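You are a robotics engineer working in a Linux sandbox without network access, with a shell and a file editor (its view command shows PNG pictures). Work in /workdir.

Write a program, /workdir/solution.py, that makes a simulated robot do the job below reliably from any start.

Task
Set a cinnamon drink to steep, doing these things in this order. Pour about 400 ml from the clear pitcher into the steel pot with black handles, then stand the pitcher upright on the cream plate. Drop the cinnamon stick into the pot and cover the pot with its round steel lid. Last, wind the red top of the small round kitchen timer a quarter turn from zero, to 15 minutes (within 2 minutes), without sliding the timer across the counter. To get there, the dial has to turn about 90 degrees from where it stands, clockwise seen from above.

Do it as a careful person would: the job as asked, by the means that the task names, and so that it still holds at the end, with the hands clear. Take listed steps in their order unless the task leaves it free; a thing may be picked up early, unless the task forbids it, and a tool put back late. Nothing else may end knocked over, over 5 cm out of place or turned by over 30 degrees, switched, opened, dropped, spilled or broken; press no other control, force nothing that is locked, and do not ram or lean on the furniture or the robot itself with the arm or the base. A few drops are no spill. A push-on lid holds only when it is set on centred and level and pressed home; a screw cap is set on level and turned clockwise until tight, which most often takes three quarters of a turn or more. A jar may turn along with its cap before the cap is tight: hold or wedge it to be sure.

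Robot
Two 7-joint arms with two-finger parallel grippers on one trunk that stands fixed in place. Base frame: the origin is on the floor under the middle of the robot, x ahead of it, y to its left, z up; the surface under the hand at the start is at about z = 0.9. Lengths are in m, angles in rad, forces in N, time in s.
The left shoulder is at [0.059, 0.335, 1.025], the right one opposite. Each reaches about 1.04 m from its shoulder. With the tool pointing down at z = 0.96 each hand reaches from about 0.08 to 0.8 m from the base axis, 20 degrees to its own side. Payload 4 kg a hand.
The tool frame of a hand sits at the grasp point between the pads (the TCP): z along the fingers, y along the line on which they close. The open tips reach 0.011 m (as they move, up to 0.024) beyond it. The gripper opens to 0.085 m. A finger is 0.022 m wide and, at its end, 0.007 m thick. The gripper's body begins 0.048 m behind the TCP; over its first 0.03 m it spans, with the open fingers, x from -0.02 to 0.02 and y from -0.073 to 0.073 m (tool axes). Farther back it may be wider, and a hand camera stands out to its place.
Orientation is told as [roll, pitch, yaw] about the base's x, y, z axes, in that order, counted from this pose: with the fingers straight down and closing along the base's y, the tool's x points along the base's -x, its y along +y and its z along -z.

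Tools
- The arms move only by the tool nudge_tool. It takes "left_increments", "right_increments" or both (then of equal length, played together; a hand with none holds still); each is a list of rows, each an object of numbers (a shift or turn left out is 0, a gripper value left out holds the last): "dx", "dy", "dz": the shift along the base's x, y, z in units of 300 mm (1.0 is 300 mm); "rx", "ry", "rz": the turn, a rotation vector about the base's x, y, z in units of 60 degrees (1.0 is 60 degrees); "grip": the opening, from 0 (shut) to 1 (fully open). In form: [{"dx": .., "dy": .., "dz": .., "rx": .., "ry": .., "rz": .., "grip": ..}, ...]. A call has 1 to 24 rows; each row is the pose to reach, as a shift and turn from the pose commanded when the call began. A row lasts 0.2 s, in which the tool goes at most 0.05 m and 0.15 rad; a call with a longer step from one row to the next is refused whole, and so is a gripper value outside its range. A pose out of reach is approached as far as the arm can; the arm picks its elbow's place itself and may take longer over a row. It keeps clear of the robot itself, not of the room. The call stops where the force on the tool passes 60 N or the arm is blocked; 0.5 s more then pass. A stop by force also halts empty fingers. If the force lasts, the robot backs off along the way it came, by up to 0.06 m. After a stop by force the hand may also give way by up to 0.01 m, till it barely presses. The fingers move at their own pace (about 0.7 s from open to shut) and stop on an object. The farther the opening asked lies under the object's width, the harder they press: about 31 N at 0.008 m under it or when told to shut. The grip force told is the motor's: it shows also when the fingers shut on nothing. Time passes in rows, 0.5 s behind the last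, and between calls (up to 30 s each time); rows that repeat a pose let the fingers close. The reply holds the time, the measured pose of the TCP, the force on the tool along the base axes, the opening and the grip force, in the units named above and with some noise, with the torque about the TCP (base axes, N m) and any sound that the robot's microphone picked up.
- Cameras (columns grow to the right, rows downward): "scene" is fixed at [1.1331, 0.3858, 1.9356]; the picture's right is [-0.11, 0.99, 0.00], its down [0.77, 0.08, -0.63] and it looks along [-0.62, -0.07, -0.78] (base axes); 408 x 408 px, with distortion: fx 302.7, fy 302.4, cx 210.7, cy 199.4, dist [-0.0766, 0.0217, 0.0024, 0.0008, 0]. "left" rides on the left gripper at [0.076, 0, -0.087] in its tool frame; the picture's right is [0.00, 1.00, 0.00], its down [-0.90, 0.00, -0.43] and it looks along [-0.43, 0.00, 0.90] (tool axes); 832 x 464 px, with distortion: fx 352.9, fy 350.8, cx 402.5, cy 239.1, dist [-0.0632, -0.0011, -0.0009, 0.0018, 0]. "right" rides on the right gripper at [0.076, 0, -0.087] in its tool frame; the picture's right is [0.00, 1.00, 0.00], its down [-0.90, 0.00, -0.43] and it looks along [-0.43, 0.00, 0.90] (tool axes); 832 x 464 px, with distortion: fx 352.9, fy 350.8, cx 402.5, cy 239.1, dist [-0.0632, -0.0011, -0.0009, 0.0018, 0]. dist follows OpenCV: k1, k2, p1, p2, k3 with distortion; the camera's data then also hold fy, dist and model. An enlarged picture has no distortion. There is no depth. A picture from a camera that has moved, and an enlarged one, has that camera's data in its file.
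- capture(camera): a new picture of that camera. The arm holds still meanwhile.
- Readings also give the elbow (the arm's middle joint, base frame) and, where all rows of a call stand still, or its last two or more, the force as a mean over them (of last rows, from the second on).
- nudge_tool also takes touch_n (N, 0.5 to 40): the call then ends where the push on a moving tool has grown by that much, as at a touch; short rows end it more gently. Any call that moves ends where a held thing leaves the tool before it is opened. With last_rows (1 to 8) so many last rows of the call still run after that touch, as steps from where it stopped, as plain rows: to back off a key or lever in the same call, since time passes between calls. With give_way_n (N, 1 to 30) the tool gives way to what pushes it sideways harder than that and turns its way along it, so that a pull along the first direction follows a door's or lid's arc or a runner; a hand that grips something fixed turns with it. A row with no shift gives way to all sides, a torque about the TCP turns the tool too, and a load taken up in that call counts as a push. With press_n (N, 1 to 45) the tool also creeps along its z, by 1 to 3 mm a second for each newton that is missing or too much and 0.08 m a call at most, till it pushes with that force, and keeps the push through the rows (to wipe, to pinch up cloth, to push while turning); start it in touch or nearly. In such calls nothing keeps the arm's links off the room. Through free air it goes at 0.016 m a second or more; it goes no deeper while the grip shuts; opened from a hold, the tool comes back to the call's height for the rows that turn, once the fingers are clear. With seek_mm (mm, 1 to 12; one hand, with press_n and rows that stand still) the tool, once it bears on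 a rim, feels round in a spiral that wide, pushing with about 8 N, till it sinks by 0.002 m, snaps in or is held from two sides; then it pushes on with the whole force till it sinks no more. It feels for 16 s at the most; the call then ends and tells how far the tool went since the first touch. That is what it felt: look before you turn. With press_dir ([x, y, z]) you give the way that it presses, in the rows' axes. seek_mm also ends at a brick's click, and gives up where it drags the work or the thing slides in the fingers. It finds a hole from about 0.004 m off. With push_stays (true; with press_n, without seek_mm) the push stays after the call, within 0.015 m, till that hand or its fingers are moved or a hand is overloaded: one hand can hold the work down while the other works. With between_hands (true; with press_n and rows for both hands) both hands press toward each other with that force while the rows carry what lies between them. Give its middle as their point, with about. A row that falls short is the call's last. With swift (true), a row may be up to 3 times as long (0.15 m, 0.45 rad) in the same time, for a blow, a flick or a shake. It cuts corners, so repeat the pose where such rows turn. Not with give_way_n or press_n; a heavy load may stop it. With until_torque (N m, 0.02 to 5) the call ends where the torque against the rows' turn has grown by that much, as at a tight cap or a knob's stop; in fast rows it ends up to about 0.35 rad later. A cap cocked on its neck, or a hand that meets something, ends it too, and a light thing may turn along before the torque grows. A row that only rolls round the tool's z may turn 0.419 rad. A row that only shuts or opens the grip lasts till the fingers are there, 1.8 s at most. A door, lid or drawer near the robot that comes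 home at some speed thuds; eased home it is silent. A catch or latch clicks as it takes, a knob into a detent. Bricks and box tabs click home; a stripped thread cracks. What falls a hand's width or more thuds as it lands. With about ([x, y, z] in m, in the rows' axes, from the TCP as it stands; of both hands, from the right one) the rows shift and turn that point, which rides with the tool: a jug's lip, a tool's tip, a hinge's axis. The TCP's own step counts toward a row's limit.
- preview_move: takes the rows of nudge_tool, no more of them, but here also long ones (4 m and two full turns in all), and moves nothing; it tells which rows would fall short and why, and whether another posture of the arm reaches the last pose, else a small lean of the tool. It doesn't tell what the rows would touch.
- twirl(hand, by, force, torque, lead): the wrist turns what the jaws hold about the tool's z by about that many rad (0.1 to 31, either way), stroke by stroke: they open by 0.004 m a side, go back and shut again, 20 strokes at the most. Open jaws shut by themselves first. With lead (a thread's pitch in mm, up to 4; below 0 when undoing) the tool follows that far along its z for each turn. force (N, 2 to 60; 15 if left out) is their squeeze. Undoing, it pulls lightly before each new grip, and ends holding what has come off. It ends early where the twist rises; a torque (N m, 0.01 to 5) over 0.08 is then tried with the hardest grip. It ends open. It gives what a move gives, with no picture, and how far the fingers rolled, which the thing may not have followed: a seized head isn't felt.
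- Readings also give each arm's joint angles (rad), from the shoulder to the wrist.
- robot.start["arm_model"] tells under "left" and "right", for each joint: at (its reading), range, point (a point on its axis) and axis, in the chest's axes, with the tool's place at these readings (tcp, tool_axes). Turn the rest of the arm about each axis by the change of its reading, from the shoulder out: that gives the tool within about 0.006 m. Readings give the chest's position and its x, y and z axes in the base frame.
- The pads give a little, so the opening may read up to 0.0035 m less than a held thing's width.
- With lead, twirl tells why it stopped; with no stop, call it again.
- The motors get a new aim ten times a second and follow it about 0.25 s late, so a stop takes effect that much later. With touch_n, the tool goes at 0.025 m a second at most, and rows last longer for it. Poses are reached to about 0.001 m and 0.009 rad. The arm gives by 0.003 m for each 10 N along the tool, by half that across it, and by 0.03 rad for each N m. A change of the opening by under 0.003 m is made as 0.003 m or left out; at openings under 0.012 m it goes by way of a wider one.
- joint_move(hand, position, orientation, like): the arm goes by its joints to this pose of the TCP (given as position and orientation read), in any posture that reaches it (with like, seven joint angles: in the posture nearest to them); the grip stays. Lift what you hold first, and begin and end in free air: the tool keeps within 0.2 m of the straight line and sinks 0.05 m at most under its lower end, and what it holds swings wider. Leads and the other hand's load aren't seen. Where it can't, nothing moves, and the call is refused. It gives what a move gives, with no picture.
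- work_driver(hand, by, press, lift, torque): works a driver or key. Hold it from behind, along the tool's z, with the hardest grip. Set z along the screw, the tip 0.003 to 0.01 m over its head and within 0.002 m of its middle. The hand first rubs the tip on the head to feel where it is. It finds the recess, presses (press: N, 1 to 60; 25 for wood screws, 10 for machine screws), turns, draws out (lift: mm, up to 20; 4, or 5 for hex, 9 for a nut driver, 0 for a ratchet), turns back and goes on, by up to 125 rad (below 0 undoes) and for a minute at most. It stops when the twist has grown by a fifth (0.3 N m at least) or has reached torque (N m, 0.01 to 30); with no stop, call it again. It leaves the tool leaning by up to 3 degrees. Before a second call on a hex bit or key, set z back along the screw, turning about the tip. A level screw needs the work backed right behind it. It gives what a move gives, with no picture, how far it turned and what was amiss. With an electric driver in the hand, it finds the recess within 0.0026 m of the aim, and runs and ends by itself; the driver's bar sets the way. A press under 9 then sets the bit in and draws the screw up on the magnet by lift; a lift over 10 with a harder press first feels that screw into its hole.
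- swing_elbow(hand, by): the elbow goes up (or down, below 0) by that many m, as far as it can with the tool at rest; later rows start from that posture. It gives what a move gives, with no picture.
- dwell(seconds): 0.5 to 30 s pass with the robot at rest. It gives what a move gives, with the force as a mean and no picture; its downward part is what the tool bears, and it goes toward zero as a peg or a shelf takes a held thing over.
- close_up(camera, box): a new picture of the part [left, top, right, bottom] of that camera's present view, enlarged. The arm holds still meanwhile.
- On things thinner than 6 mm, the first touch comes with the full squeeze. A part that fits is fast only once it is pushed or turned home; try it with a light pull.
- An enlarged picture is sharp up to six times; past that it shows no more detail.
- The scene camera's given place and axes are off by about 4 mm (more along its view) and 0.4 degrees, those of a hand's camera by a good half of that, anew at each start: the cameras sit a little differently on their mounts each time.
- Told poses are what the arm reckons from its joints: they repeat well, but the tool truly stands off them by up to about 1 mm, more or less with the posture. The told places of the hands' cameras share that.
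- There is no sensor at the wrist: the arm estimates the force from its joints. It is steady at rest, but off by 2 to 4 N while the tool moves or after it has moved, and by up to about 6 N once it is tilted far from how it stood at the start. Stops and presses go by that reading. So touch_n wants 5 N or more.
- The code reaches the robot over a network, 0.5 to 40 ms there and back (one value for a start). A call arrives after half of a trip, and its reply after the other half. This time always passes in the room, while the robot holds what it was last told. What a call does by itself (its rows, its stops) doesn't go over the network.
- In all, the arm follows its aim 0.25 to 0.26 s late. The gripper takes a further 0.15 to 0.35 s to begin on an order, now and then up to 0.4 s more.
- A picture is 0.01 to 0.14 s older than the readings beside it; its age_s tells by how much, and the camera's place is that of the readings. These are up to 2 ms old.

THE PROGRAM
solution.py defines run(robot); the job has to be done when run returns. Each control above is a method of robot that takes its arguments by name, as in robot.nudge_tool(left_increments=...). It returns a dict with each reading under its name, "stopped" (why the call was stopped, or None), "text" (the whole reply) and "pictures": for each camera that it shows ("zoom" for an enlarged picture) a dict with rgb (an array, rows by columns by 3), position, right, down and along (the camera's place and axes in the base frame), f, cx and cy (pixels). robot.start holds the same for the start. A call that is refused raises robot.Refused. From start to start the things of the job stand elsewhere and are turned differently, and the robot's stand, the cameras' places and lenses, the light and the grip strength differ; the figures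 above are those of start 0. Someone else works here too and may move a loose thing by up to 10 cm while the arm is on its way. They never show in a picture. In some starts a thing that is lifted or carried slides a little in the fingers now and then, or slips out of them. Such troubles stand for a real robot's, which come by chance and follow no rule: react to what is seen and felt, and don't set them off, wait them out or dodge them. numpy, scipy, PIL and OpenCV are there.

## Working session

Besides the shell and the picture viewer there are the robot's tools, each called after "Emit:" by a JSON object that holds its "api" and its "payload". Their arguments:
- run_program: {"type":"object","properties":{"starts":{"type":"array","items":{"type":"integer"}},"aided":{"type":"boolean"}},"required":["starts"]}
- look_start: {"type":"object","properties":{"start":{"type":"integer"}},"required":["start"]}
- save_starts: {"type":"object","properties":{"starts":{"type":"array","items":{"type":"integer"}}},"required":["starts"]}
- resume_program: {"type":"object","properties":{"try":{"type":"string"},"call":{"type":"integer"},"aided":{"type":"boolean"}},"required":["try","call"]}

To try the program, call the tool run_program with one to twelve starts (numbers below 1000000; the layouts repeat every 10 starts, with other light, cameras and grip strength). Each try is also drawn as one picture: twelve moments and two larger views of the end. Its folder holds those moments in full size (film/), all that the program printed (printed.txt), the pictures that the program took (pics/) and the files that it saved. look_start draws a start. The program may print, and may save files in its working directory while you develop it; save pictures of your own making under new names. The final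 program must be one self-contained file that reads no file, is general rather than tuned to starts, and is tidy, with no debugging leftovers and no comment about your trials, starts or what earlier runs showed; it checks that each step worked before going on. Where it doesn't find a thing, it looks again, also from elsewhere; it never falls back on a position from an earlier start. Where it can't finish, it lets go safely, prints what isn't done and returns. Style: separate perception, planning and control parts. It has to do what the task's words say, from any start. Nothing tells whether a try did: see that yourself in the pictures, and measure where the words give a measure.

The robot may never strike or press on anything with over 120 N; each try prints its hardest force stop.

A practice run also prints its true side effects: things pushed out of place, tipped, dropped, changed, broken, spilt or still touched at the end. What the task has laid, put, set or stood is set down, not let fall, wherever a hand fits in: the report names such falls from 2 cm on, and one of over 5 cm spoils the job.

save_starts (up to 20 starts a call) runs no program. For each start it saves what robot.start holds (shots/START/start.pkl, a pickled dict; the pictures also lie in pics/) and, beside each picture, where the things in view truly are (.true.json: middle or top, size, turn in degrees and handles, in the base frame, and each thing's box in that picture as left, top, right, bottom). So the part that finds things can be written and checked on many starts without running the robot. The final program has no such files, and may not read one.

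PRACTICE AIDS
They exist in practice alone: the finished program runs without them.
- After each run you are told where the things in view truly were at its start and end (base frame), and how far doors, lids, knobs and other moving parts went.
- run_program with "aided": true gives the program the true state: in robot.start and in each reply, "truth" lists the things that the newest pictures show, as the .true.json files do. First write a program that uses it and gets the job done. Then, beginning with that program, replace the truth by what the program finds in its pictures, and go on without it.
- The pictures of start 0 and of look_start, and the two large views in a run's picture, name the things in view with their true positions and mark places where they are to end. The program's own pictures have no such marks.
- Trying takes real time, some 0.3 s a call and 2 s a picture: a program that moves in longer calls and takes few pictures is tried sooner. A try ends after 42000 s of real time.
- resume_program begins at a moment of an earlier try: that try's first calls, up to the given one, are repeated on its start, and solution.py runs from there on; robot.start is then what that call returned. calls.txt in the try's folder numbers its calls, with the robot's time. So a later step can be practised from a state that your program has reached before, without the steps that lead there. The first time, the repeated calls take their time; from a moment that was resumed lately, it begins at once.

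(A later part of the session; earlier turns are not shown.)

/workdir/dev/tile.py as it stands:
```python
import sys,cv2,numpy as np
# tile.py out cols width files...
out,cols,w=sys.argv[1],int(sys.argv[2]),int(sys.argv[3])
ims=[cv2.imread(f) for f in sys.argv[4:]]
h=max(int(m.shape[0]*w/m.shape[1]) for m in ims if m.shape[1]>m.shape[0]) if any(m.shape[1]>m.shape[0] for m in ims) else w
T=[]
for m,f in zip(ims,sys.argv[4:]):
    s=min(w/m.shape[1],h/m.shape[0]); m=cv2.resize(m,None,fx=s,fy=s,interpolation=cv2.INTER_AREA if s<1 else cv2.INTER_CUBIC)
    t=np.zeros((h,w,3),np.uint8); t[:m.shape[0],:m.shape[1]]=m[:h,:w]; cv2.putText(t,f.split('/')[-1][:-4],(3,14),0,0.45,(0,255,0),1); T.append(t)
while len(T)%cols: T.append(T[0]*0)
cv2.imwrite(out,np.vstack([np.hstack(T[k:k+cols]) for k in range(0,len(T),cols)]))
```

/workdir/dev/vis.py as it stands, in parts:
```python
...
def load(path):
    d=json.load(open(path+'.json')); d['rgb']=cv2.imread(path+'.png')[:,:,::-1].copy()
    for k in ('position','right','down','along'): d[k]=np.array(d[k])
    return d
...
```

```bash
cd /workdir; for s in 6 8 9; do echo == $s; cat runs/015_start$s/log.txt; cat runs/015_start$s/printed.txt | tail -20; done; echo; cat runs/008_start9/solution.py | tail -60; cat runs/008_start9/printed.txt
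```

```text
== 6
Room(things={'pot': Thing(x=0.5473307949229563, y=0.45015479776820205, z=0.9, yaw=1.7278759594743862), 'plate': Thing(x=0.5805502523798907, y=0.15161552596779826, z=0.9, yaw=1.063838715846913e-11), 'lid': Thing(x=0.6665236769502483, y=-0.17030499464676896, z=0.9, yaw=-5.121012447444656e-12), 'disc': Thing(x=0.8200952861880629, y=0.28911042107705937, z=0.9, yaw=-4.840153922422457e-12), 'timer': Thing(x=0.323473124073243, y=-0.16213945981676578, z=0.9, yaw=-4.524387128836869e-12), 'stick': Thing(x=0.2906062184163893, y=-0.01046505993875322, z=0.9, yaw=2.7384056531446266), 'pitcher': Thing(x=0.36868273816840835, y=0.11409049471719122, z=0.9, yaw=2.9845130209103035), 'crock': Thing(x=0.8360000000000006, y=0.7840000000000011, z=0.9, yaw=0.0)}, wall_y=0.9200000000000013) 0.11930097494499327
plan 2.1317362700901765 85.0 1 135.0 0.0 0.0 [-0.1  0.   0. ]
hover Thing(x=0.36728679470638126, y=0.11346583445330059, z=0.9, yaw=4.2032831124466974e-13) Thing(x=0.36868273816840835, y=0.11409049471719122, z=0.9, yaw=2.9845130209103035) ([0.349, 0.115, 1.0], -2.0, 0, [0.9, 1.1])
closed 0.0085 37.2 [ 1.1  1.3 -1.1]
up0 94.1 op 0.008 F [  2.7  -0.7 -12.4] T [-0.45  0.36  0.1 ] tooltilt 0.2 ([0.349, 0.109, 1.044], -1.0, 1, [0.941, 1.146])
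pour 0.8970607023786069 135.0 0.0 0.0 [-0.1  0.   0. ]
pot0 106.1 op 0.008 F [  0.7  -1.3 -13.2] T [ 0.28 -0.12  0.  ] tooltilt 47.2 ([0.646, 0.325, 1.054], 44.0, 48, [0.943, 1.165])
[-0.517  0.168 -0.339  1.761 -0.674  0.476 -0.278]
tilt0 118.3 op 0.0095 F [  0.1  -2.3 -10. ] T [0.37 0.26 0.13] tooltilt 66.8 ([0.646, 0.331, 1.059], 43.0, 62, [0.955, 1.162])
up1 132.0 op 0.0075 F [  2.2  -1.5 -11.9] T [-0.3   0.06  0.13] tooltilt 0.1 ([0.352, 0.11, 1.042], -2.0, 3, [0.937, 1.146])
pour 0.8986777844098163 135.0 0.0 0.0 [-0.1  0.   0. ]
pot1 143.6 op 0.0075 F [  2.8  -2.2 -11.2] T [0.59 0.3  0.13] tooltilt 47.1 ([0.649, 0.326, 1.052], 45.0, 48, [0.939, 1.166])
[-0.557  0.173 -0.387  1.758 -0.656  0.469 -0.29 ]
tilt1 155.8 op 0.0092 F [ 1.6 -2.3 -9.9] T [0.48 0.32 0.06] tooltilt 69.9 ([0.649, 0.333, 1.059], 44.0, 65, [0.956, 1.162])
up2 169.0 op 0.0073 F [-1.4  0.4 -8.6] T [-0.54 -0.12  0.03] tooltilt 0.4 ([0.354, 0.109, 1.041], -3.0, 4, [0.935, 1.146])
plate 175.9 op 0.0073 F [ 1.7  0.3 -7.7] T [-0.46  0.23 -0.02] tooltilt 0.1 ([0.568, 0.146, 1.034], 11.0, 4, [0.928, 1.14])
   !! nudge_tool stopped in row 8 (left hand): the force on the tool changed by as much as was asked; the commanded pose now lies on the row's line, as far along as the tool got []
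True 0.007300000000000084 [-0.2 -1.6 -6.9]
down 181.2 op 0.0073 F [-0.2 -1.6 -8.4] T [-0.21  0.01 -0.01] tooltilt 0.3 ([0.568, 0.145, 1.007], 11.0, 4, [0.901, 1.112])
open 184.5 op 0.0295 F [-0.1  1.6 -1.4] T [-0.3  -0.18 -0.18] tooltilt 0.0 ([0.571, 0.147, 1.005], 6.0, 0, [0.905, 1.105])
clear 188.9 op 0.0295 F [ 0.9 -1.6 -1.5] T [0.16 0.2  0.04] tooltilt 0.0 ([0.571, 0.147, 1.005], 6.0, 0, [0.905, 1.105])
== 8
Room(things={'pot': Thing(x=0.6007899672367503, y=0.7768896315415884, z=0.9, yaw=2.4609142453120048), 'plate': Thing(x=0.538150183682454, y=0.27200713719022923, z=0.9, yaw=-2.3181314231465907e-12), 'lid': Thing(x=0.548238990318449, y=-0.2430580364029829, z=0.9, yaw=-1.2223144716953655e-11), 'disc': Thing(x=0.7875024907789577, y=0.38067193989682674, z=0.9, yaw=-1.3879512786717052e-12), 'timer': Thing(x=0.3614122674286921, y=-0.20444692623931976, z=0.9, yaw=5.609102302688085e-12), 'stick': Thing(x=0.56619401351072, y=0.05432176494020898, z=0.9, yaw=0.9153236856374452), 'pitcher': Thing(x=0.32212482642860846, y=0.1931708260965775, z=0.9, yaw=1.5707963267948963), 'crock': Thing(x=0.8320000000000006, y=0.7840000000000011, z=0.9, yaw=0.0)}, wall_y=0.9200000000000013) 0.11895830376999267
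plan 3.543265219931517 85.0 1 135.0 0.03 0.025 [-0.03  0.13  0.  ]
hover Thing(x=0.322333646086127, y=0.19376329337617323, z=0.9, yaw=1.1020133259558682e-12) Thing(x=0.32212482642860846, y=0.1931708260965775, z=0.9, yaw=1.5707963267948963) ([0.319, 0.21, 1.0], -81.0, 0, [0.9, 1.1])
closed 0.0093 35.6 [-0.1  0.2  4.3]
up0 89.3 op 0.0072 F [-3.8 -0.8 -8. ] T [-0.49 -0.37 -0.01] tooltilt 0.3 ([0.329, 0.208, 1.042], -86.0, 5, [0.936, 1.149])
pour 2.1794461954422197 135.0 0.03 0.025 [-0.03  0.13  0.  ]
pot0 102.3 op 0.0072 F [-2.4 -0.8 -7.4] T [0.19 0.26 0.07] tooltilt 47.6 ([0.687, 0.66, 1.064], -45.0, 49, [0.94, 1.189])
[-1.016  0.613 -0.438  1.056 -0.552  1.011 -0.077]
tilt0 115.0 op 0.0081 F [-2.6 -2.3  4. ] T [ 0.5  -0.07  0.19] tooltilt 67.0 ([0.693, 0.659, 1.06], -50.0, 66, [0.948, 1.172])
up1 130.7 op 0.0067 F [-3.   0.7 -6.7] T [-0.46 -0.37  0.02] tooltilt 0.3 ([0.332, 0.209, 1.038], -86.0, 6, [0.932, 1.145])
pour 2.177035776051904 135.0 0.03 0.025 [-0.03  0.13  0.  ]
pot1 143.5 op 0.0067 F [-5.7 -0.1 -5.1] T [ 0.11 -0.08 -0.05] tooltilt 47.7 ([0.691, 0.66, 1.06], -46.0, 49, [0.935, 1.186])
[-1.009  0.611 -0.417  1.061 -0.574  1.009 -0.058]
tilt1 155.6 op 0.0067 F [-4.3  0.8  5.3] T [ 0.14  0.08 -0.12] tooltilt 69.9 ([0.7, 0.654, 1.06], -48.0, 71, [0.954, 1.165])
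up2 170.6 op 0.0067 F [-1.8 -0.5 -4.3] T [-0.29 -0.1   0.18] tooltilt 0.1 ([0.334, 0.209, 1.037], -86.0, 7, [0.929, 1.144])
plate 176.4 op 0.0067 F [-1.7 -1.4 -4.5] T [-0.07  0.01  0.23] tooltilt 0.3 ([0.556, 0.279, 1.03], -115.0, 7, [0.923, 1.137])
   !! nudge_tool stopped in row 4 (left hand): the force on the tool changed by as much as was asked; the commanded pose now lies on the row's line, as far along as the tool got []
True 0.014100000000000001 [-2.5  0.5 -2.6]
down 180.9 op 0.0067 F [-3.4  0.2 -3.4] T [-0.27 -0.15 -0.02] tooltilt 0.2 ([0.556, 0.28, 1.009], -115.0, 7, [0.902, 1.117])
open 184.8 op 0.0304 F [-1.4 -1.2  3.4] T [ 0.14 -0.12  0.  ] tooltilt 0.2 ([0.56, 0.275, 1.006], -121.0, 1, [0.904, 1.108])
clear 189.1 op 0.0304 F [-2.1 -0.4  0.3] T [-0.01 -0.36 -0.05] tooltilt 0.2 ([0.56, 0.275, 1.006], -121.0, 1, [0.904, 1.108])
== 9
Room(things={'pot': Thing(x=0.5240645968610624, y=0.8405843061400073, z=0.9, yaw=3.3510321638291125), 'plate': Thing(x=0.6060338736450724, y=0.3110831892216337, z=0.9, yaw=-1.1453063018852201e-12), 'lid': Thing(x=0.6715869632947995, y=0.05012198954854487, z=0.9, yaw=-6.219227851703365e-13), 'disc': Thing(x=0.8181776651742205, y=0.5370799641770548, z=0.9, yaw=-3.997218776036131e-13), 'timer': Thing(x=0.34963783394781267, y=0.01567129145926458, z=0.9, yaw=2.399734766668512e-12), 'stick': Thing(x=0.3945730751992405, y=0.15502178981780412, z=0.9, yaw=1.6962215828784184), 'pitcher': Thing(x=0.41349733509334224, y=0.3712135292916841, z=0.9, yaw=1.4660765716752369), 'crock': Thing(x=0.8320000000000006, y=0.8280000000000012, z=0.9, yaw=0.0)}, wall_y=0.9680000000000013) 0.11929367170992584
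plan 1.7440312547937291 -115.0 1 135.0 0.0 0.0 [-0.03  0.13  0.  ]
hover Thing(x=0.41482697349489617, y=0.3703340675992092, z=0.9, yaw=-3.4031514953854802e-12) Thing(x=0.41349733509334224, y=0.3712135292916841, z=0.9, yaw=1.4660765716752369) ([0.413, 0.39, 1.0], -86.0, 0, [0.9, 1.1])
closed 0.0091 24.7 [-0.8  3.3  1.1]
up0 72.5 op 0.0076 F [  0.2  -0.2 -12. ] T [-0.27 -0.59  0.1 ] tooltilt 0.0 ([0.422, 0.391, 1.044], -89.0, 3, [0.939, 1.149])
pour 0.560988880325191 135.0 0.0 0.0 [-0.03  0.13  0.  ]
pot0 82.3 op 0.0076 F [ -3.4  -0.6 -12.5] T [ 0.22 -0.22  0.05] tooltilt 47.2 ([0.649, 0.746, 1.045], -113.0, 47, [0.916, 1.173])
[-0.853  0.66   0.244  0.997 -1.047  1.311  0.244]
tilt0 94.4 op 0.0099 F [ -2.4  -0.8 -10.3] T [0.22 0.47 0.32] tooltilt 67.0 ([0.651, 0.752, 1.051], -121.0, 61, [0.933, 1.169])
up1 107.0 op 0.0068 F [ 0.8  1.7 -9.7] T [-0.43 -0.39  0.01] tooltilt 0.2 ([0.422, 0.393, 1.035], -91.0, 3, [0.93, 1.139])
pour 0.5582432375740881 135.0 0.0 0.0 [-0.03  0.13  0.  ]
pot1 116.7 op 0.008 F [ -2.2  -0.3 -10. ] T [-0.02  0.13  0.21] tooltilt 47.3 ([0.653, 0.753, 1.037], -118.0, 40, [0.914, 1.16])
[-0.86   0.663  0.23   0.988 -1.037  1.314  0.234]
tilt1 128.8 op 0.008 F [-2.4 -2.3 -9.8] T [0.38 0.54 0.46] tooltilt 69.8 ([0.658, 0.748, 1.049], -123.0, 62, [0.937, 1.161])
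up2 141.5 op 0.0065 F [-0.5 -0.7 -9.4] T [-0.29 -0.47  0.13] tooltilt 0.1 ([0.423, 0.394, 1.028], -94.0, 4, [0.922, 1.134])
plate 147.4 op 0.0065 F [-0.1  1.1 -9.5] T [-0.54 -0.35  0.03] tooltilt 0.2 ([0.624, 0.327, 1.021], -121.0, 4, [0.915, 1.127])
   !! nudge_tool stopped in row 6 (left hand): the force on the tool changed by as much as was asked; the commanded pose now lies on the row's line, as far along as the tool got []
True 0.021200000000000108 [-1.5  1.  -7.8]
down 152.3 op 0.0065 F [-0.1  1.8 -7.2] T [-0.77 -0.16 -0.02] tooltilt 0.3 ([0.623, 0.328, 1.008], -121.0, 3, [0.903, 1.113])
open 155.7 op 0.03 F [-0.4  0.1 -0.1] T [-0.03 -0.15  0.1 ] tooltilt 0.2 ([0.627, 0.327, 1.005], -127.0, 0, [0.905, 1.105])
clear 160.1 op 0.03 F [-0.6  0.2 -1.2] T [ 0.01 -0.06  0.18] tooltilt 0.2 ([0.627, 0.327, 1.005], -127.0, 0, [0.905, 1.105])

        q=np.atleast_2d(q).copy()
        for k in range(n):
            e,J=s.err(q,p,R)
            dq=(J.transpose(0,2,1)@np.linalg.solve(J@J.transpose(0,2,1)+1e-4*np.eye(6),e[...,None]))[...,0]
            dq*=np.minimum(1,0.4/np.abs(dq).max(1).clip(1e-9))[:,None]
            q=np.clip(q+dq,s.lo+margin,s.hi-margin)
        return q,np.linalg.norm(s.err(q,p,R)[0],axis=1)
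    def best(s,p,R,near=None,n=200):
        q=np.random.default_rng(0).uniform(s.lo,s.hi,(n,7))
        q,e=s.ik(q,p,R,50); q=q[e<1e-3]
        if not len(q): return None
        m=np.minimum(q-s.lo,s.hi-q).min(1); el=s.fk(q)[2][:,3,2]
        sc=np.minimum(m,0.5)+np.minimum(el,1.35)*2
        if near is not None: sc-=0.05*np.abs(q-near).sum(1)
        return q[sc.argmax()]
def goto(A,p,R):
    if not hasattr(A,'K'): A.K=Kin(A.r.start,A.side)
    q=A.K.best(np.array(p),R,A.get('joint angles'))
    print('goto',np.round(p,3),None if q is None else np.round(q,2))
    try: A.jmove(p,R,q); A.show(' ->')
    except A.r.Refused as e: print('REFUSED',e); return False
    return True
def pitcher(robot):
    t=truth(robot.capture(camera='scene'),'plastic pitcher'); y=np.radians(t['yaw'])
    c=np.array([*t['centre'][:2],0.9])+rot([0,0,y])@[0.0195,-0.002,0]
    return c,y+np.radians(170)
def brief(robot,tag):
    t=truth(robot.capture(camera='scene'),'plastic pitcher'); print('   ',tag,t['centre'],t['yaw'],'tilt',t['tilt'],t['foot_top_z'])
def szoom(robot,P,half):
    c=robot.start['pictures']['scene']
    Q=np.array(P)-c['position']; z=Q@c['along']; u=c['cx']+c['f']*(Q@c['right'])/z; v=c['cy']+c['f']*(Q@c['down'])/z
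    h=half/z*c['f']
    robot.close_up(camera='scene',box=[int(u-h),int(v-h),int(u+h),int(v+h)])
H=0.174
G=np.array([[0,-1,0],[-1,0,0],[0,0,-1.]]).T  # tool axes in the pitcher frame
G=np.array([[0,-1.,0],[-1,0,0],[0,0,-1]]).T
def tcp(lip,az,th):
    Rp=rot([0,0,az])@rot([0,th,0])
    return np.array(lip)+Rp@(np.array([-0.0535,0,H])-[0.055,0,0.2]),Rp@G
def path(A,a,b,n):
    a=np.array(a);b=np.array(b)
    A.follow([tcp(x[:3],np.radians(x[3]),np.radians(x[4])) for x in [a+(b-a)*k/n for k in range(1,n+1)]])
def run(robot):
    L=Arm(robot,'left')
    goto(L,[0.4,0.4,1.25],tool(0,0,True))
    c,a=pitcher(robot); print(c)
    az=150; d=np.array([np.cos(np.radians(az)),np.sin(np.radians(az)),0])
    lip=c+0.055*d+[0,0,.2]
    p,R=tcp(lip,np.radians(az),0); print(R)
    goto(L,p+[0,0,0.1],R); L.grip(0.3); robot.capture(camera='left'); L.move(p,step=0.02,touch_n=10); L.grip(0); L.dwell(1); L.show('gripped'); robot.capture(camera='left')
    s0=[*lip,az,0]; s1=[*(lip+[0,0,0.04]),az,0]
    path(L,s0,s1,8); L.dwell(2); L.show('up'); brief(robot,'up'); robot.capture(camera='left')
    s2=[0.50,0.60,1.15,180,20]; path(L,s1,s2,24); L.show('s2');robot.capture(camera='left')
    s3=[0.56,0.843,1.13,180,40]; path(L,s2,s3,24); L.dwell(1); L.show('s3'); brief(robot,'s3');robot.capture(camera='left')
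    s=s3
    for th,z in ((52,1.09),(58,1.075),(62,1.065),(66,1.06),(70,1.055)):
        n=[0.56,0.843,z,180,th]; path(L,s,n,12); s=n; L.show(th); print([l for l in L.last['text'].split('\n') if 'sound' in l or 'hear' in l]); robot.capture(camera='left'); szoom(robot,[0.58,0.843,1.0],0.2)
        L.dwell(4); L.show(th); brief(robot,th)
    path(L,s,s3,12); path(L,s3,s2,24); path(L,s2,s1,24);robot.capture(camera='left');  L.dwell(2); L.show('up'); brief(robot,'up'); robot.capture(camera='left')
    path(L,s1,s0,8); L.dwell(2); robot.capture(camera='left'); L.grip(0.3,3); L.move(p+[0,0,0.1]); robot.capture(camera='left'); szoom(robot,[0.525,0.843,0.95],0.2)
goto [0.4  0.4  1.25] [-0.19  0.13  0.02  1.05 -0.    1.95  0.21]
 -> t 9.0 p [0.3999 0.4    1.25  ] dp [-0.1  0.   0. ] dR [-0.    0.17  0.02] F [ 0.9 -0.8  0.2] T [ 0.11  0.06 -0.02] op 0.0851 gf 0.1 q [-0.216  0.136 -0.012  1.051  0.002  1.958  0.206] stop None
[0.41236512 0.37040799 0.9       ]
[[ 0.5        0.8660254  0.       ]
 [ 0.8660254 -0.5        0.       ]
 [ 0.         0.        -1.       ]]
goto [0.459 0.344 1.174] [-0.07  0.21 -0.04  1.21  0.01  1.72 -1.02]
 -> t 13.3 p [0.4591 0.3436 1.174 ] dp [ 0.4 -0.1 -0. ] dR [-0.16 -0.04  0.02] F [-0.6  0.  -1.3] T [-0.07 -0.07  0.11] op 0.0851 gf 0.0 q [-0.051  0.213 -0.016  1.208  0.002  1.723 -1.011] stop None
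gripped t 22.2 p [0.4585 0.3446 1.0737] dp [-0.2  0.9 -0.3] dR [ 0.31  0.88 -0.32] F [0.  4.2 1. ] T [ 0.01  0.46 -0.14] op 0.0057 gf 23.5 q [-0.047  0.225 -0.016  1.511  0.009  1.422 -1.011] stop None
up t 26.9 p [0.4591 0.3439 1.1142] dp [0.4 0.2 0.2] dR [0.16 0.04 0.02] F [  0.4   0.5 -11.2] T [-0.37 -0.47  0.07] op 0.0057 gf 23.9 q [-0.045  0.204 -0.012  1.408  0.005  1.531 -1.014] stop None
    up [0.416, 0.387, 1.038] -84.0 tilt 2 [0.935, 1.141]
s2 t 32.5 p [0.6114 0.6002 1.1626] dp [ 0.6  0.2 -0.1] dR [-0.11  0.12 -0.18] F [ -0.7  -0.5 -11.1] T [-0.05 -0.25  0.09] op 0.0057 gf 24.5 q [-0.471  0.534  0.175  0.826 -0.286  1.501 -0.979] stop None
s3 t 38.6 p [0.6509 0.7924 1.1734] dp [ -8.9 -50.6  -6.4] dR [-0.    4.19  0.1 ] F [ -1.7   0.2 -10.5] T [-0.08 -0.05  0.22] op 0.0057 gf 23.7 q [-0.846  0.979  0.08   0.037 -0.536  1.669 -0.876] stop None
    s3 [0.645, 0.808, 1.077] -59.0 tilt 37 [0.945, 1.21]
52 t 42.4 p [0.6379 0.7925 1.1545] dp [ -9.4 -50.5  -5. ] dR [ 0.    4.22 -0.01] F [ -3.6  -0.9 -11.6] T [-0.11 -0.11  0.06] op 0.0057 gf 24.1 q [-0.941  0.681 -0.033  0.857 -0.688  1.126 -0.501] stop None
[]
52 t 47.0 p [0.6379 0.7924 1.1546] dp [ -9.4 -50.6  -4.9] dR [ 0.    4.22 -0.01] F [ -3.7  -1.  -11.9] T [-0.13 -0.13  0.06] op 0.0057 gf 23.3 q [-0.941  0.681 -0.033  0.857 -0.688  1.126 -0.501] stop None
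    52 [0.653, 0.808, 1.06] -64.0 tilt 49 [0.928, 1.191]
58 t 49.9 p [0.6303 0.7924 1.1496] dp [ -9.2 -50.6  -3.6] dR [-0.01  3.91  0.22] F [ -2.3  -1.8 -10.9] T [0.09 0.27 0.31] op 0.0057 gf 23.5 q [-1.023  0.637 -0.115  1.042 -0.812  0.99  -0.328] stop None
[]
58 t 54.5 p [0.6298 0.7928 1.1483] dp [ -9.7 -50.2  -4.9] dR [-0.01  3.91  0.22] F [ -2.9  -1.5 -12.1] T [0.07 0.12 0.29] op 0.0057 gf 23.7 q [-1.025  0.639 -0.115  1.044 -0.812  0.988 -0.326] stop None
    58 [0.655, 0.808, 1.056] -67.0 tilt 55 [0.927, 1.185]
62 t 57.7 p [0.6239 0.7928 1.1442] dp [-10.  -50.2  -4.4] dR [-0.13  3.73  0.33] F [ -2.9  -1.7 -11.1] T [-0.26  0.23  0.24] op 0.0057 gf 23.9 q [-1.091  0.623 -0.182  1.152 -0.913  0.915 -0.188] stop None
[]
62 t 62.3 p [0.624  0.7926 1.1444] dp [ -9.9 -50.4  -4.2] dR [-0.01  3.73  0.22] F [ -1.7   0.  -10.2] T [-0.36  0.45  0.03] op 0.0057 gf 23.4 q [-1.089  0.623 -0.182  1.152 -0.913  0.915 -0.188] stop None
    62 [0.656, 0.808, 1.054] -69.0 tilt 59 [0.927, 1.18]
66 t 65.2 p [0.618  0.7924 1.1449] dp [ -9.9 -50.6  -3.6] dR [ 0.12  4.18 -0.12] F [-2.2 -1.4 -9.6] T [0.02 0.58 0.31] op 0.0057 gf 24.0 q [-1.147  0.62  -0.236  1.218 -0.997  0.883 -0.073] stop None
[]
66 t 69.8 p [0.618  0.7925 1.1452] dp [ -9.9 -50.5  -3.3] dR [ 0.12  4.06 -0.12] F [-2.3 -1.6 -9.1] T [0.02 0.55 0.31] op 0.0057 gf 24.0 q [-1.147  0.62  -0.236  1.218 -0.997  0.883 -0.073] stop None
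    66 [0.656, 0.808, 1.057] -71.0 tilt 63 [0.933, 1.181]
70 t 72.8 p [0.6124 0.7925 1.1452] dp [ -9.1 -50.5  -2.9] dR [-0.01  4.4   0.22] F [-3.7 -1.2 -7.8] T [-0.06  0.54  0.27] op 0.0057 gf 23.8 q [-1.206  0.62  -0.295  1.29  -1.096  0.846  0.052] stop None
[]
70 t 77.3 p [0.6124 0.7923 1.1452] dp [ -9.1 -50.7  -2.9] dR [-0.01  4.28  0.22] F [-3.7 -1.4 -7.2] T [-0.06  0.54  0.29] op 0.0057 gf 23.5 q [-1.208  0.62  -0.295  1.292 -1.096  0.846  0.052] stop None
    70 [0.656, 0.808, 1.06] -73.0 tilt 67 [0.939, 1.18]
up t 95.5 p [0.4495 0.2931 1.1108] dp [ -9.2 -50.6  -3.2] dR [ 1.91  3.07 -0.09] F [ 0.8  1.5 -7.9] T [-0.39 -0.29  0.08] op 0.0057 gf 23.9 q [ 0.12   0.227  0.01   1.393  0.024  1.58  -1.155] stop None
    up [0.402, 0.339, 1.038] -84.0 tilt 2 [0.936, 1.14]
```

```bash
cd /workdir; ls -la --time-style=full-iso runs/015_start9/pics | awk '{print $7,$9}' | grep png | cut -c1-8,19- | tr '\n' ';'; echo; ls -la --time-style=full-iso runs/015_start9 runs/015_start9/film runs/015_start6 runs/015_start8| cut -c30-; cat runs/015_start9/calls.txt | cut -c1-150 | tail -70
```

```text
00:00:00 000_left.png;00:00:00 000_right.png;00:00:00 000_scene.png;00:00:00 006_right.png;00:00:00 009_right.png;00:00:00 011_right.png;00:00:00 017_right.png;00:00:00 018_scene.png;00:00:00 019_left.png;00:00:00 021_left.png;00:00:00 024_left.png;00:00:00 027_left.png;00:00:00 030_left.png;00:00:00 033_left.png;00:00:00 035_left.png;00:00:00 039_left.png;00:00:00 040_zoom.png;00:00:00 041_zoom.png;00:00:00 046_left.png;00:00:00 047_zoom.png;00:00:00 048_zoom.png;00:00:00 055_left.png;00:00:00 056_zoom.png;00:00:00 057_zoom.png;00:00:00 064_left.png;00:00:00 065_zoom.png;00:00:00 066_zoom.png;00:00:00 071_left.png;00:00:00 072_zoom.png;00:00:00 073_zoom.png;00:00:00 080_left.png;00:00:00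 081_zoom.png;00:00:00 082_zoom.png;00:00:00 088_left.png;00:00:00 089_zoom.png;00:00:00 090_zoom.png;00:00:00 094_left.png;00:00:00 095_zoom.png;00:00:00 096_zoom.png;00:00:00 100_left.png;00:00:00 104_left.png;00:00:00 107_left.png;00:00:00 108_zoom.png;00:00:00 109_zoom.png;


 4096 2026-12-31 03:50:48.036192858 +0000 .
 4096 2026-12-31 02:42:59.132021239 +0000 ..
 1746 1970-01-01 00:00:00.000000000 +0000 calls.txt
 4096 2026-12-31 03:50:48.000192857 +0000 film
12535 1970-01-01 00:00:00.000000000 +0000 film.png
65450 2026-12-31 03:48:24.804186817 +0000 log.pkl
 2918 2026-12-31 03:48:24.788186816 +0000 log.txt
 4096 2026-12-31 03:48:24.753687314 +0000 pics
    0 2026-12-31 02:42:59.485597086 +0000 printed.txt
54776 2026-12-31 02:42:59.140877989 +0000 solution.py



 4096 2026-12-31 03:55:48.556205534 +0000 .
 4096 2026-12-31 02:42:59.132021239 +0000 ..
 1916 1970-01-01 00:00:00.000000000 +0000 calls.txt
 4096 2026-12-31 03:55:48.536205533 +0000 film
01824 1970-01-01 00:00:00.000000000 +0000 film.png
74811 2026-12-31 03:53:32.608199800 +0000 log.pkl
 2930 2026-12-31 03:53:32.596199799 +0000 log.txt
 4096 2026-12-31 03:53:32.575881986 +0000 pics
    0 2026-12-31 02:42:59.357629024 +0000 printed.txt
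54776 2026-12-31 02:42:59.055455858 +0000 solution.py



 4096 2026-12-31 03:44:42.672177448 +0000 .
 4096 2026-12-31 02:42:59.132021239 +0000 ..
 1732 1970-01-01 00:00:00.000000000 +0000 calls.txt
 4096 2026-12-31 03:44:42.656177447 +0000 film
12867 1970-01-01 00:00:00.000000000 +0000 film.png
75146 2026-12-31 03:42:02.096170675 +0000 log.pkl
 2941 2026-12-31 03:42:02.080170674 +0000 log.txt
 4096 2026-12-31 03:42:02.063275583 +0000 pics
    0 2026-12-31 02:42:59.005522822 +0000 printed.txt
54776 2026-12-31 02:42:58.685731614 +0000 solution.py



96 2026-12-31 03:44:42.656177447 +0000 .
96 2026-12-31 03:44:42.672177448 +0000 ..
78 1970-01-01 00:00:00.000000000 +0000 00_0s.png
75 1970-01-01 00:00:00.000000000 +0000 01_16s.png
04 1970-01-01 00:00:00.000000000 +0000 02_30s.png
52 1970-01-01 00:00:00.000000000 +0000 03_36s.png
69 1970-01-01 00:00:00.000000000 +0000 04_50s.png
64 1970-01-01 00:00:00.000000000 +0000 05_70s.png
39 1970-01-01 00:00:00.000000000 +0000 06_85s.png
02 1970-01-01 00:00:00.000000000 +0000 07_97s.png
46 1970-01-01 00:00:00.000000000 +0000 08_113s.png
15 1970-01-01 00:00:00.000000000 +0000 09_127s.png
63 1970-01-01 00:00:00.000000000 +0000 10_147s.png
99 1970-01-01 00:00:00.000000000 +0000 11_160s.png
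20 50.2 s capture
21 63.9 s nudge_tool
22 63.9 s capture
23 64.9 s nudge_tool
24 67.2 s nudge_tool
25 67.2 s capture
26 68.6 s nudge_tool
27 68.6 s capture
28 70.5 s nudge_tool
29 72.5 s dwell
30 72.5 s capture
31 72.5 s close_up
32 72.6 s close_up
33 77.4 s nudge_tool
34 80.3 s nudge_tool
35 82.3 s dwell
36 82.4 s capture
37 82.4 s close_up
38 82.4 s close_up
39 84.6 s nudge_tool
40 89.9 s nudge_tool
41 92.4 s dwell
42 94.4 s dwell
43 94.5 s capture
44 94.5 s close_up
45 94.5 s close_up
46 97.5 s nudge_tool
47 102.9 s nudge_tool
48 105.0 s nudge_tool
49 107.0 s dwell
50 107.0 s capture
51 107.1 s close_up
52 107.1 s close_up
53 112.6 s nudge_tool
54 114.7 s nudge_tool
55 116.7 s dwell
56 116.7 s capture
57 116.8 s close_up
58 116.8 s close_up
59 118.9 s nudge_tool
60 124.3 s nudge_tool
61 126.8 s dwell
62 128.8 s dwell
63 128.8 s capture
64 128.9 s close_up
65 128.9 s close_up
66 131.9 s nudge_tool
67 138.1 s nudge_tool
68 139.4 s nudge_tool
69 141.5 s dwell
70 141.5 s capture
71 141.5 s close_up
72 141.6 s close_up
73 145.3 s nudge_tool
74 147.4 s dwell
75 147.4 s capture
76 147.4 s close_up
77 147.5 s close_up
78 148.6 s nudge_tool
79 150.3 s nudge_tool
80 152.3 s dwell
81 152.3 s capture
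82 153.7 s nudge_tool
83 155.7 s dwell
84 155.7 s capture
85 158.0 s nudge_tool
86 160.1 s dwell
87 160.1 s capture
88 160.1 s close_up
89 160.2 s close_up
```

```bash
cd /workdir; python3 dev/tile.py /tmp/a.png 3 560 runs/015_start9/pics/055_left.png runs/015_start9/pics/056_zoom.png runs/015_start9/pics/057_zoom.png runs/015_start6/pics/05[4-9]*.png runs/015_start6/pics/06[0-2]*.png; ls runs/015_start6/pics runs/008_start9/pics | grep png | tr '\n' ' '
```

```text
000_left.png 000_right.png 000_scene.png 003_scene.png 007_left.png 012_left.png 016_scene.png 017_left.png 020_left.png 024_scene.png 025_left.png 027_left.png 028_zoom.png 031_scene.png 033_left.png 034_zoom.png 037_scene.png 039_left.png 040_zoom.png 043_scene.png 045_left.png 046_zoom.png 049_scene.png 051_left.png 052_zoom.png 055_scene.png 061_left.png 063_scene.png 064_left.png 067_left.png 071_left.png 072_zoom.png 000_left.png 000_right.png 000_scene.png 006_right.png 009_right.png 011_right.png 017_right.png 018_scene.png 019_left.png 021_left.png 024_left.png 027_left.png 030_left.png 033_left.png 036_left.png 039_left.png 040_zoom.png 041_zoom.png 046_left.png 047_zoom.png 048_zoom.png 055_left.png 056_zoom.png 057_zoom.png 064_left.png 065_zoom.png 066_zoom.png 071_left.png 072_zoom.png 073_zoom.png 079_left.png 080_zoom.png 081_zoom.png 087_left.png 088_zoom.png 089_zoom.png 093_left.png 094_zoom.png 095_zoom.png 099_left.png 103_left.png 106_left.png 107_zoom.png 108_zoom.png [ WARN:0@0.072] global loadsave.cpp:275 findDecoder imread_('runs/015_start6/pics/06[0-2]*.png'): can't open/read file: check file path/integrity
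Traceback (most recent call last):
  File "/workdir/dev/tile.py", line 5, in <module>
    h=max(int(m.shape[0]*w/m.shape[1]) for m in ims if m.shape[1]>m.shape[0]) if any(m.shape[1]>m.shape[0] for m in ims) else w
      ~~~^^^^^^^^^^^^^^^^^^^^^^^^^^^^^^^^^^^^^^^^^^^^^^^^^^^^^^^^^^^^^^^^^^^^
  File "/workdir/dev/tile.py", line 5, in <genexpr>
    h=max(int(m.shape[0]*w/m.shape[1]) for m in ims if m.shape[1]>m.shape[0]) if any(m.shape[1]>m.shape[0] for m in ims) else w
                                                       ^^^^^^^
AttributeError: 'NoneType' object has no attribute 'shape'
```

View /tmp/a.png

```text
The path /tmp/a.png does not exist. Please provide a valid path.
```

```bash
cd /workdir; python3 dev/tile.py /tmp/a.png 3 600 runs/015_start9/pics/05[567]*.png runs/015_start6/pics/05[567]*.png runs/015_start9/pics/08[012]*.png
```

```text
(no output)
```

View /tmp/a.png

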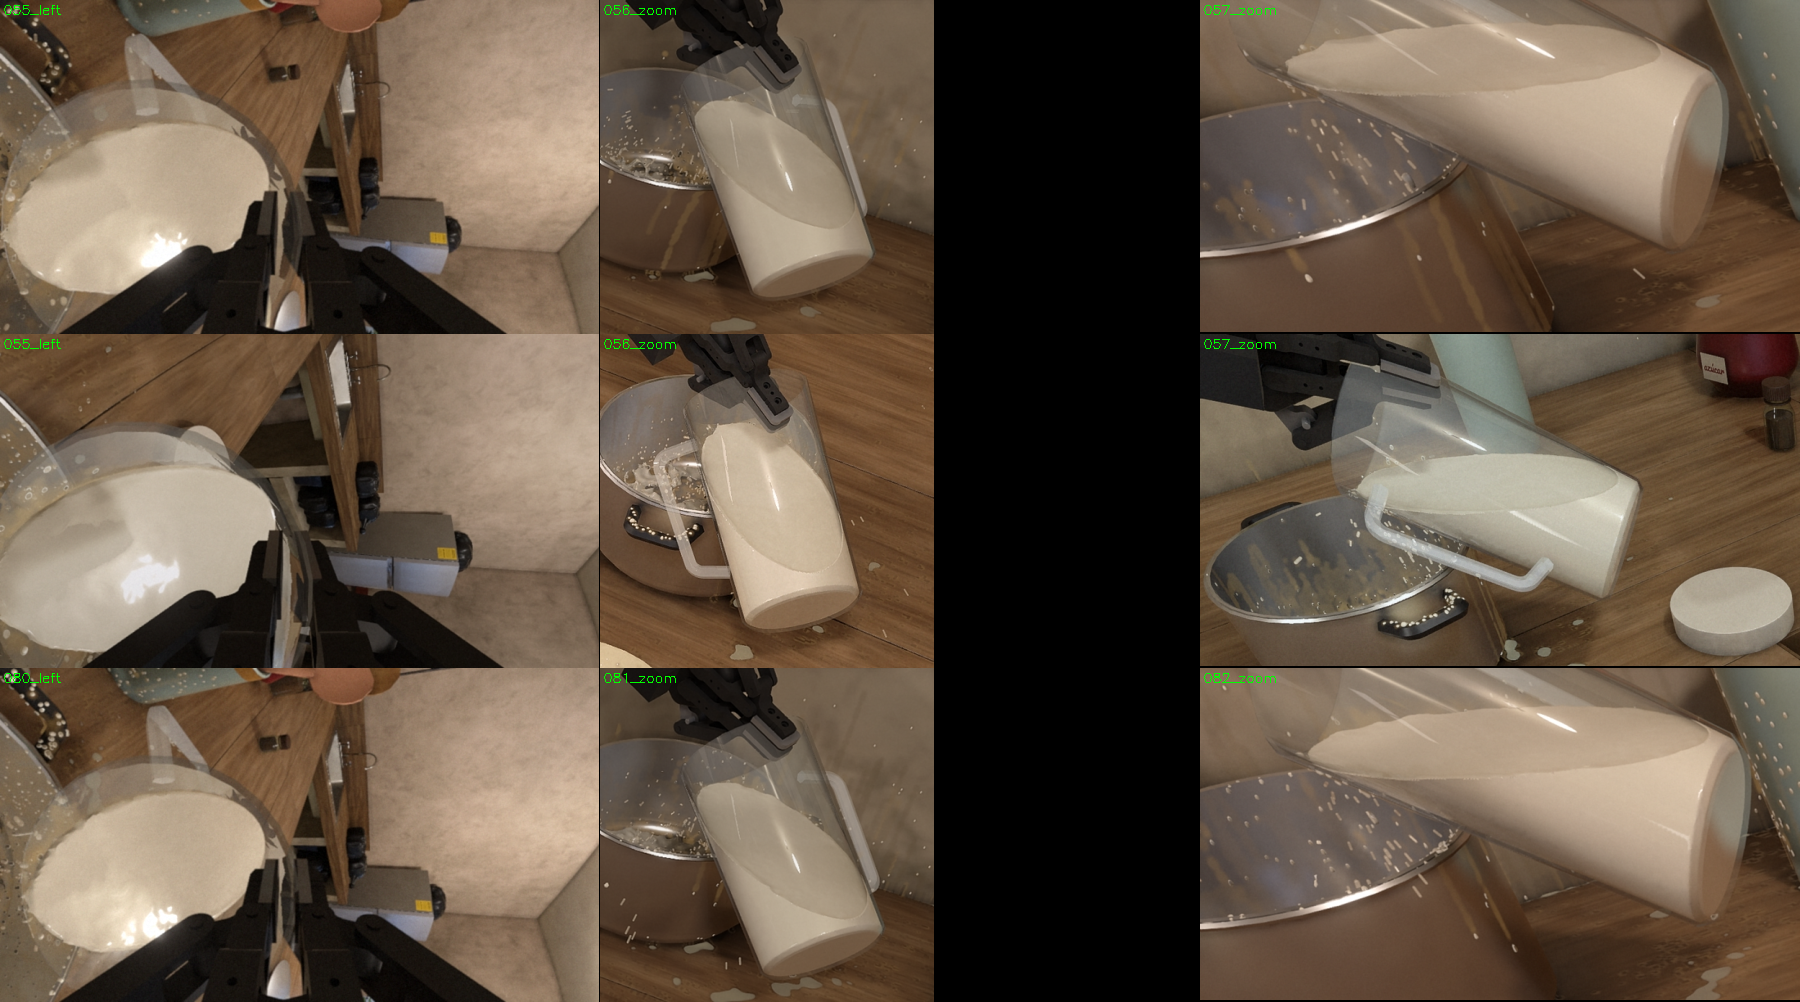

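```bash
cd /workdir; python3 dev/tile.py /tmp/a.png 3 600 runs/008_start9/pics/{028,034,040,046,052,072}_zoom.png runs/008_start9/pics/{033,045,051}_left.png; python3 -c "
import pickle
d=pickle.load(open('runs/015_start9/log.pkl','rb'))
for k,v in d['log'][-1]['truth'].items(): print(k,v)
"
```

```text
plastic pitcher {'name': 'plastic pitcher', 'centre': [0.627, 0.327, 1.005], 'size': [0.147, 0.11, 0.2], 'yaw': -127.0, 'tilt': 0, 'foot_top_z': [0.905, 1.105], 'clock': None}
steel pot {'name': 'steel pot', 'centre': [0.525, 0.843, 0.954], 'size': [0.286, 0.206, 0.108], 'yaw': 11.0, 'tilt': 0, 'foot_top_z': [0.9, 1.008], 'clock': None}
plastic plate {'name': 'plastic plate', 'centre': [0.607, 0.311, 0.909], 'size': [0.2, 0.2, 0.018], 'yaw': 94.0, 'tilt': 0, 'foot_top_z': [0.9, 0.918], 'clock': None}
cinnamon stick {'name': 'cinnamon stick', 'centre': [0.395, 0.155, 0.905], 'size': [0.08, 0.016, 0.01], 'yaw': 97.0, 'tilt': 0, 'foot_top_z': [0.9, 0.91], 'clock': None}
steel pot lid {'name': 'steel pot lid', 'centre': [0.672, 0.05, 0.919], 'size': [0.212, 0.212, 0.039], 'yaw': 65.0, 'tilt': 0, 'foot_top_z': [0.9, 0.939], 'handles': [[0.672, 0.05, 0.935]], 'clock': None}
dial {'name': 'dial', 'centre': [0.35, 0.016, 0.948], 'moves': 'turns', 'axis': [0.0, 0.0, -1.0], 'pivot': [0.35, 0.016, 0.939], 'now': 0.0, 'shut_open': [0.0, 355.0], 'clock': None}
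kitchen timer {'name': 'kitchen timer', 'centre': [0.35, 0.016, 0.917], 'size': [0.062, 0.062, 0.034], 'yaw': 27.0, 'tilt': 0, 'foot_top_z': [0.9, 0.934], 'clock': None}
pitcher lid {'name': 'pitcher lid', 'centre': [0.82, 0.538, 0.912], 'size': [0.118, 0.118, 0.024], 'yaw': -90.0, 'tilt': 0, 'foot_top_z': [0.9, 0.924], 'clock': None}
plastic spoon {'name': 'plastic spoon', 'centre': [0.847, 0.875, 1.037], 'size': [0.284, 0.05, 0.015], 'yaw': 89.0, 'tilt': 81, 'foot_top_z': [0.895, 1.178], 'clock': 131.9}
wooden spoon {'name': 'wooden spoon', 'centre': [0.851, 0.82, 1.051], 'size': [0.309, 0.05, 0.015], 'yaw': -60.0, 'tilt': 74, 'foot_top_z': [0.898, 1.204], 'clock': 131.9}
utensil crock {'name': 'utensil crock', 'centre': [0.843, 0.85, 0.983], 'size': [0.088, 0.084, 0.165], 'yaw': -90.0, 'tilt': 0, 'foot_top_z': [0.9, 1.065], 'clock': 131.9}
wooden spatula {'name': 'wooden spatula', 'centre': [0.858, 0.873, 1.044], 'size': [0.294, 0.05, 0.007], 'yaw': 89.0, 'tilt': 90, 'foot_top_z': [0.897, 1.192], 'clock': 131.9}
```

View /tmp/a.png

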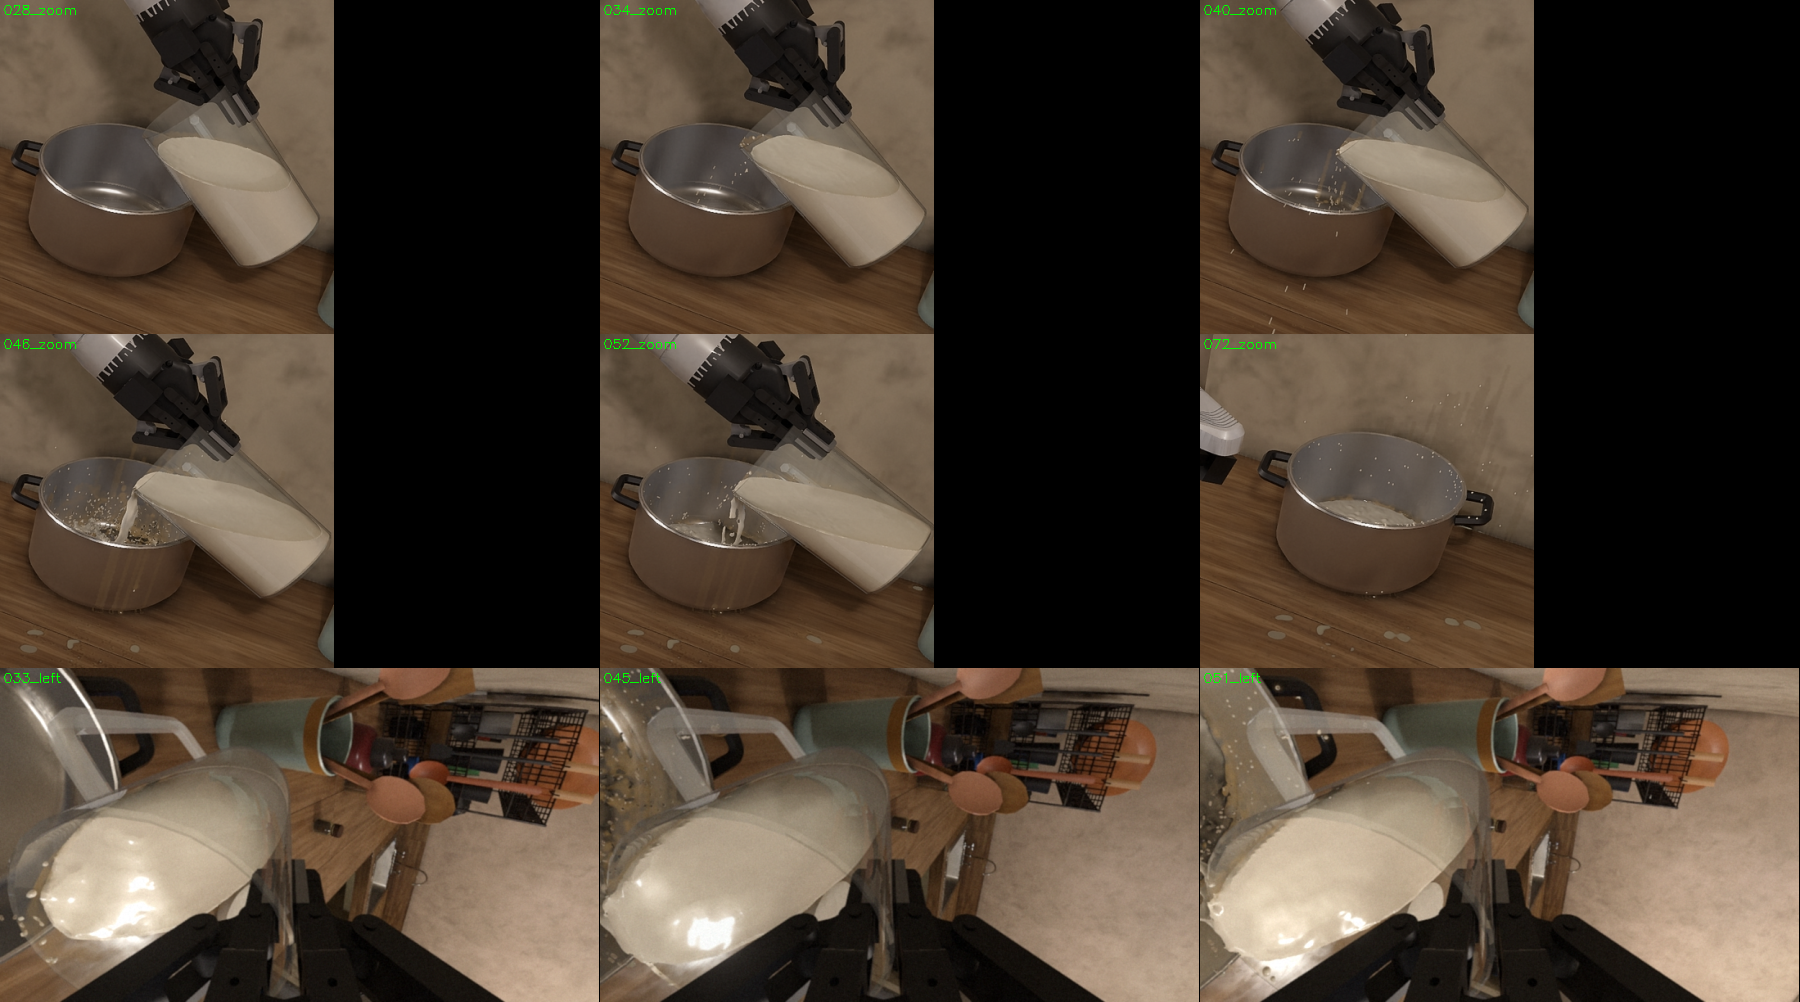

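```bash
cd /workdir; cat dev/rooms.py dev/plantest.py dev/ptest.py
```

```text
exec(open('/workdir/dev/plantest.py').read().split("if __name__")[0])
ROOMS=pickle.load(open('/workdir/dev/rooms.pkl','rb'))
st=pickle.load(open('/workdir/shots/0/start.pkl','rb')); CL,CR=Chain(st,'left'),Chain(st,'right')
def view(C,r,b,z,tw,lean): return C.from_polar(np.array([r,b*DEG,z,tw*DEG,-lean*DEG*np.sin(tw*DEG),-lean*DEG*np.cos(tw*DEG)]))
PR=view(CR,0.37,-5,1.28,52,0)@turn(y=60*DEG); qR=CR.easy_posture(PR); c,r=CR.body(qR[None]); OTHER=np.c_[c[0],r]
PL=view(CL,0.42,0,1.27,0,20); qL=CL.easy_posture(PL)
def room(s): return Room({n:Thing(*v) for n,v in ROOMS[s]['things'].items()},ROOMS[s]['wall'])
import sys,pickle,json,time,glob
exec(open('/workdir/src/10_common.py').read()); exec(open('/workdir/src/30_planning.py').read())
np.set_printoptions(precision=3,suppress=True,linewidth=170)
def true_things(s):
    T={}
    for f in glob.glob(f'/workdir/shots/{s}/pics/*.true.json')+glob.glob(f'/workdir/shots/{s+10}/pics/*.true.json'):
        for t in json.load(open(f))['things']: T.setdefault(t['name'],t)
    return T
def true_room(s):
    T=true_things(s); R=Room()
    for n,k in dict(pitcher='plastic pitcher',pot='steel pot',plate='plastic plate',stick='cinnamon stick',lid='steel pot lid',timer='kitchen timer',disc='pitcher lid',crock='utensil crock').items():
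        if k not in T: continue
        t=T[k]; x,y,_=t['centre']; yaw=t['yaw']*DEG
        if n=='pitcher':
            d=turn(z=yaw)[:2,:2]@[0.0195,-0.002]; x+=d[0]; y+=d[1]; yaw+=170*DEG
        R.things[n]=Thing(x,y,0.9,yaw)
    return R
if __name__=='__main__':
    for s in [0,1,2,4,5,6,7,8,9]:
        print(s,{k:np.round(v.xy,2).tolist() for k,v in true_room(s).things.items() if k in('disc','crock','pot')})
    for v in (1100,1000,900,800,700,600,500,400,300,200): print(v,tilt_that_keeps(v)/DEG)
    print([ (l,round(volume_under(l))) for l in (.1,.118,.13,.15,.2)])
exec(open('/workdir/dev/plantest.py').read().split("if __name__")[0])
exec(open('/workdir/src/20_perception.py').read())
def load_survey(d):
    D=pickle.load(open(d+'/log.pkl','rb')); st=D['start']
    C={s:Chain(st,s) for s in('left','right')}
    cams=dict(left=Camera((0.002,0.005)),right=Camera((0.002,0.005)),scene=Camera((0.004,0.007)))
    def pose(s):
        P=shift(*st[s+'_position']); P[:3,:3]=Rotation.from_euler('xyz',st[s+'_orientation']).as_matrix()@np.diag([-1,1,-1]); return P
    log=[dict(cam=c,pic=p,L=(np.array(st['left_joint angles']),pose('left'),0.085),R=(np.array(st['right_joint angles']),pose('right'),0.085)) for c,p in st['pictures'].items() if c!='scene']+D['log']
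    views=[]
    for e in log:
        v=View(e['pic'],cams[e['cam']]); v.name=e['cam']
        for s,k in(('left','L'),('right','R')):
            q,P,o=e[k]
            if s==e['cam']: v.block_fingers(P,o)
            else:
                c,r=C[s].body(q[None]); v.block_balls(np.c_[c[0],r])
        views.append(v)
    for n,c in cams.items(): learn_wood(c,[v for v in views if v.name==n])
    return views,cams,true_room(int(d.split('start')[1])%10).things
def draw(v,outlines=(),mask=True):
    m=v.rgb[:,:,::-1].clip(0,255).astype(np.uint8).copy()
    if mask: m[v.blocked<90,0]=160
    for o in outlines:
        px,d=v.project(o)
        for p in px[d>0]: cv2.circle(m,(int(p[0]*16),int(p[1]*16)),8,(0,255,0),-1,cv2.LINE_AA,4)
    return m
def tile(ims,cols,out='/workdir/pics/t.png',w=640,h=357):
    T=[]
    for m in ims:
        s=min(w/m.shape[1],h/m.shape[0]); m=cv2.resize(m,None,fx=s,fy=s,interpolation=cv2.INTER_AREA); t=np.zeros((h,w,3),np.uint8); t[:m.shape[0],:m.shape[1]]=m[:h,:w]; T.append(t)
    while len(T)%cols: T.append(T[0]*0)
    cv2.imwrite(out,np.vstack([np.hstack(T[k:k+cols]) for k in range(0,len(T),cols)]))
```

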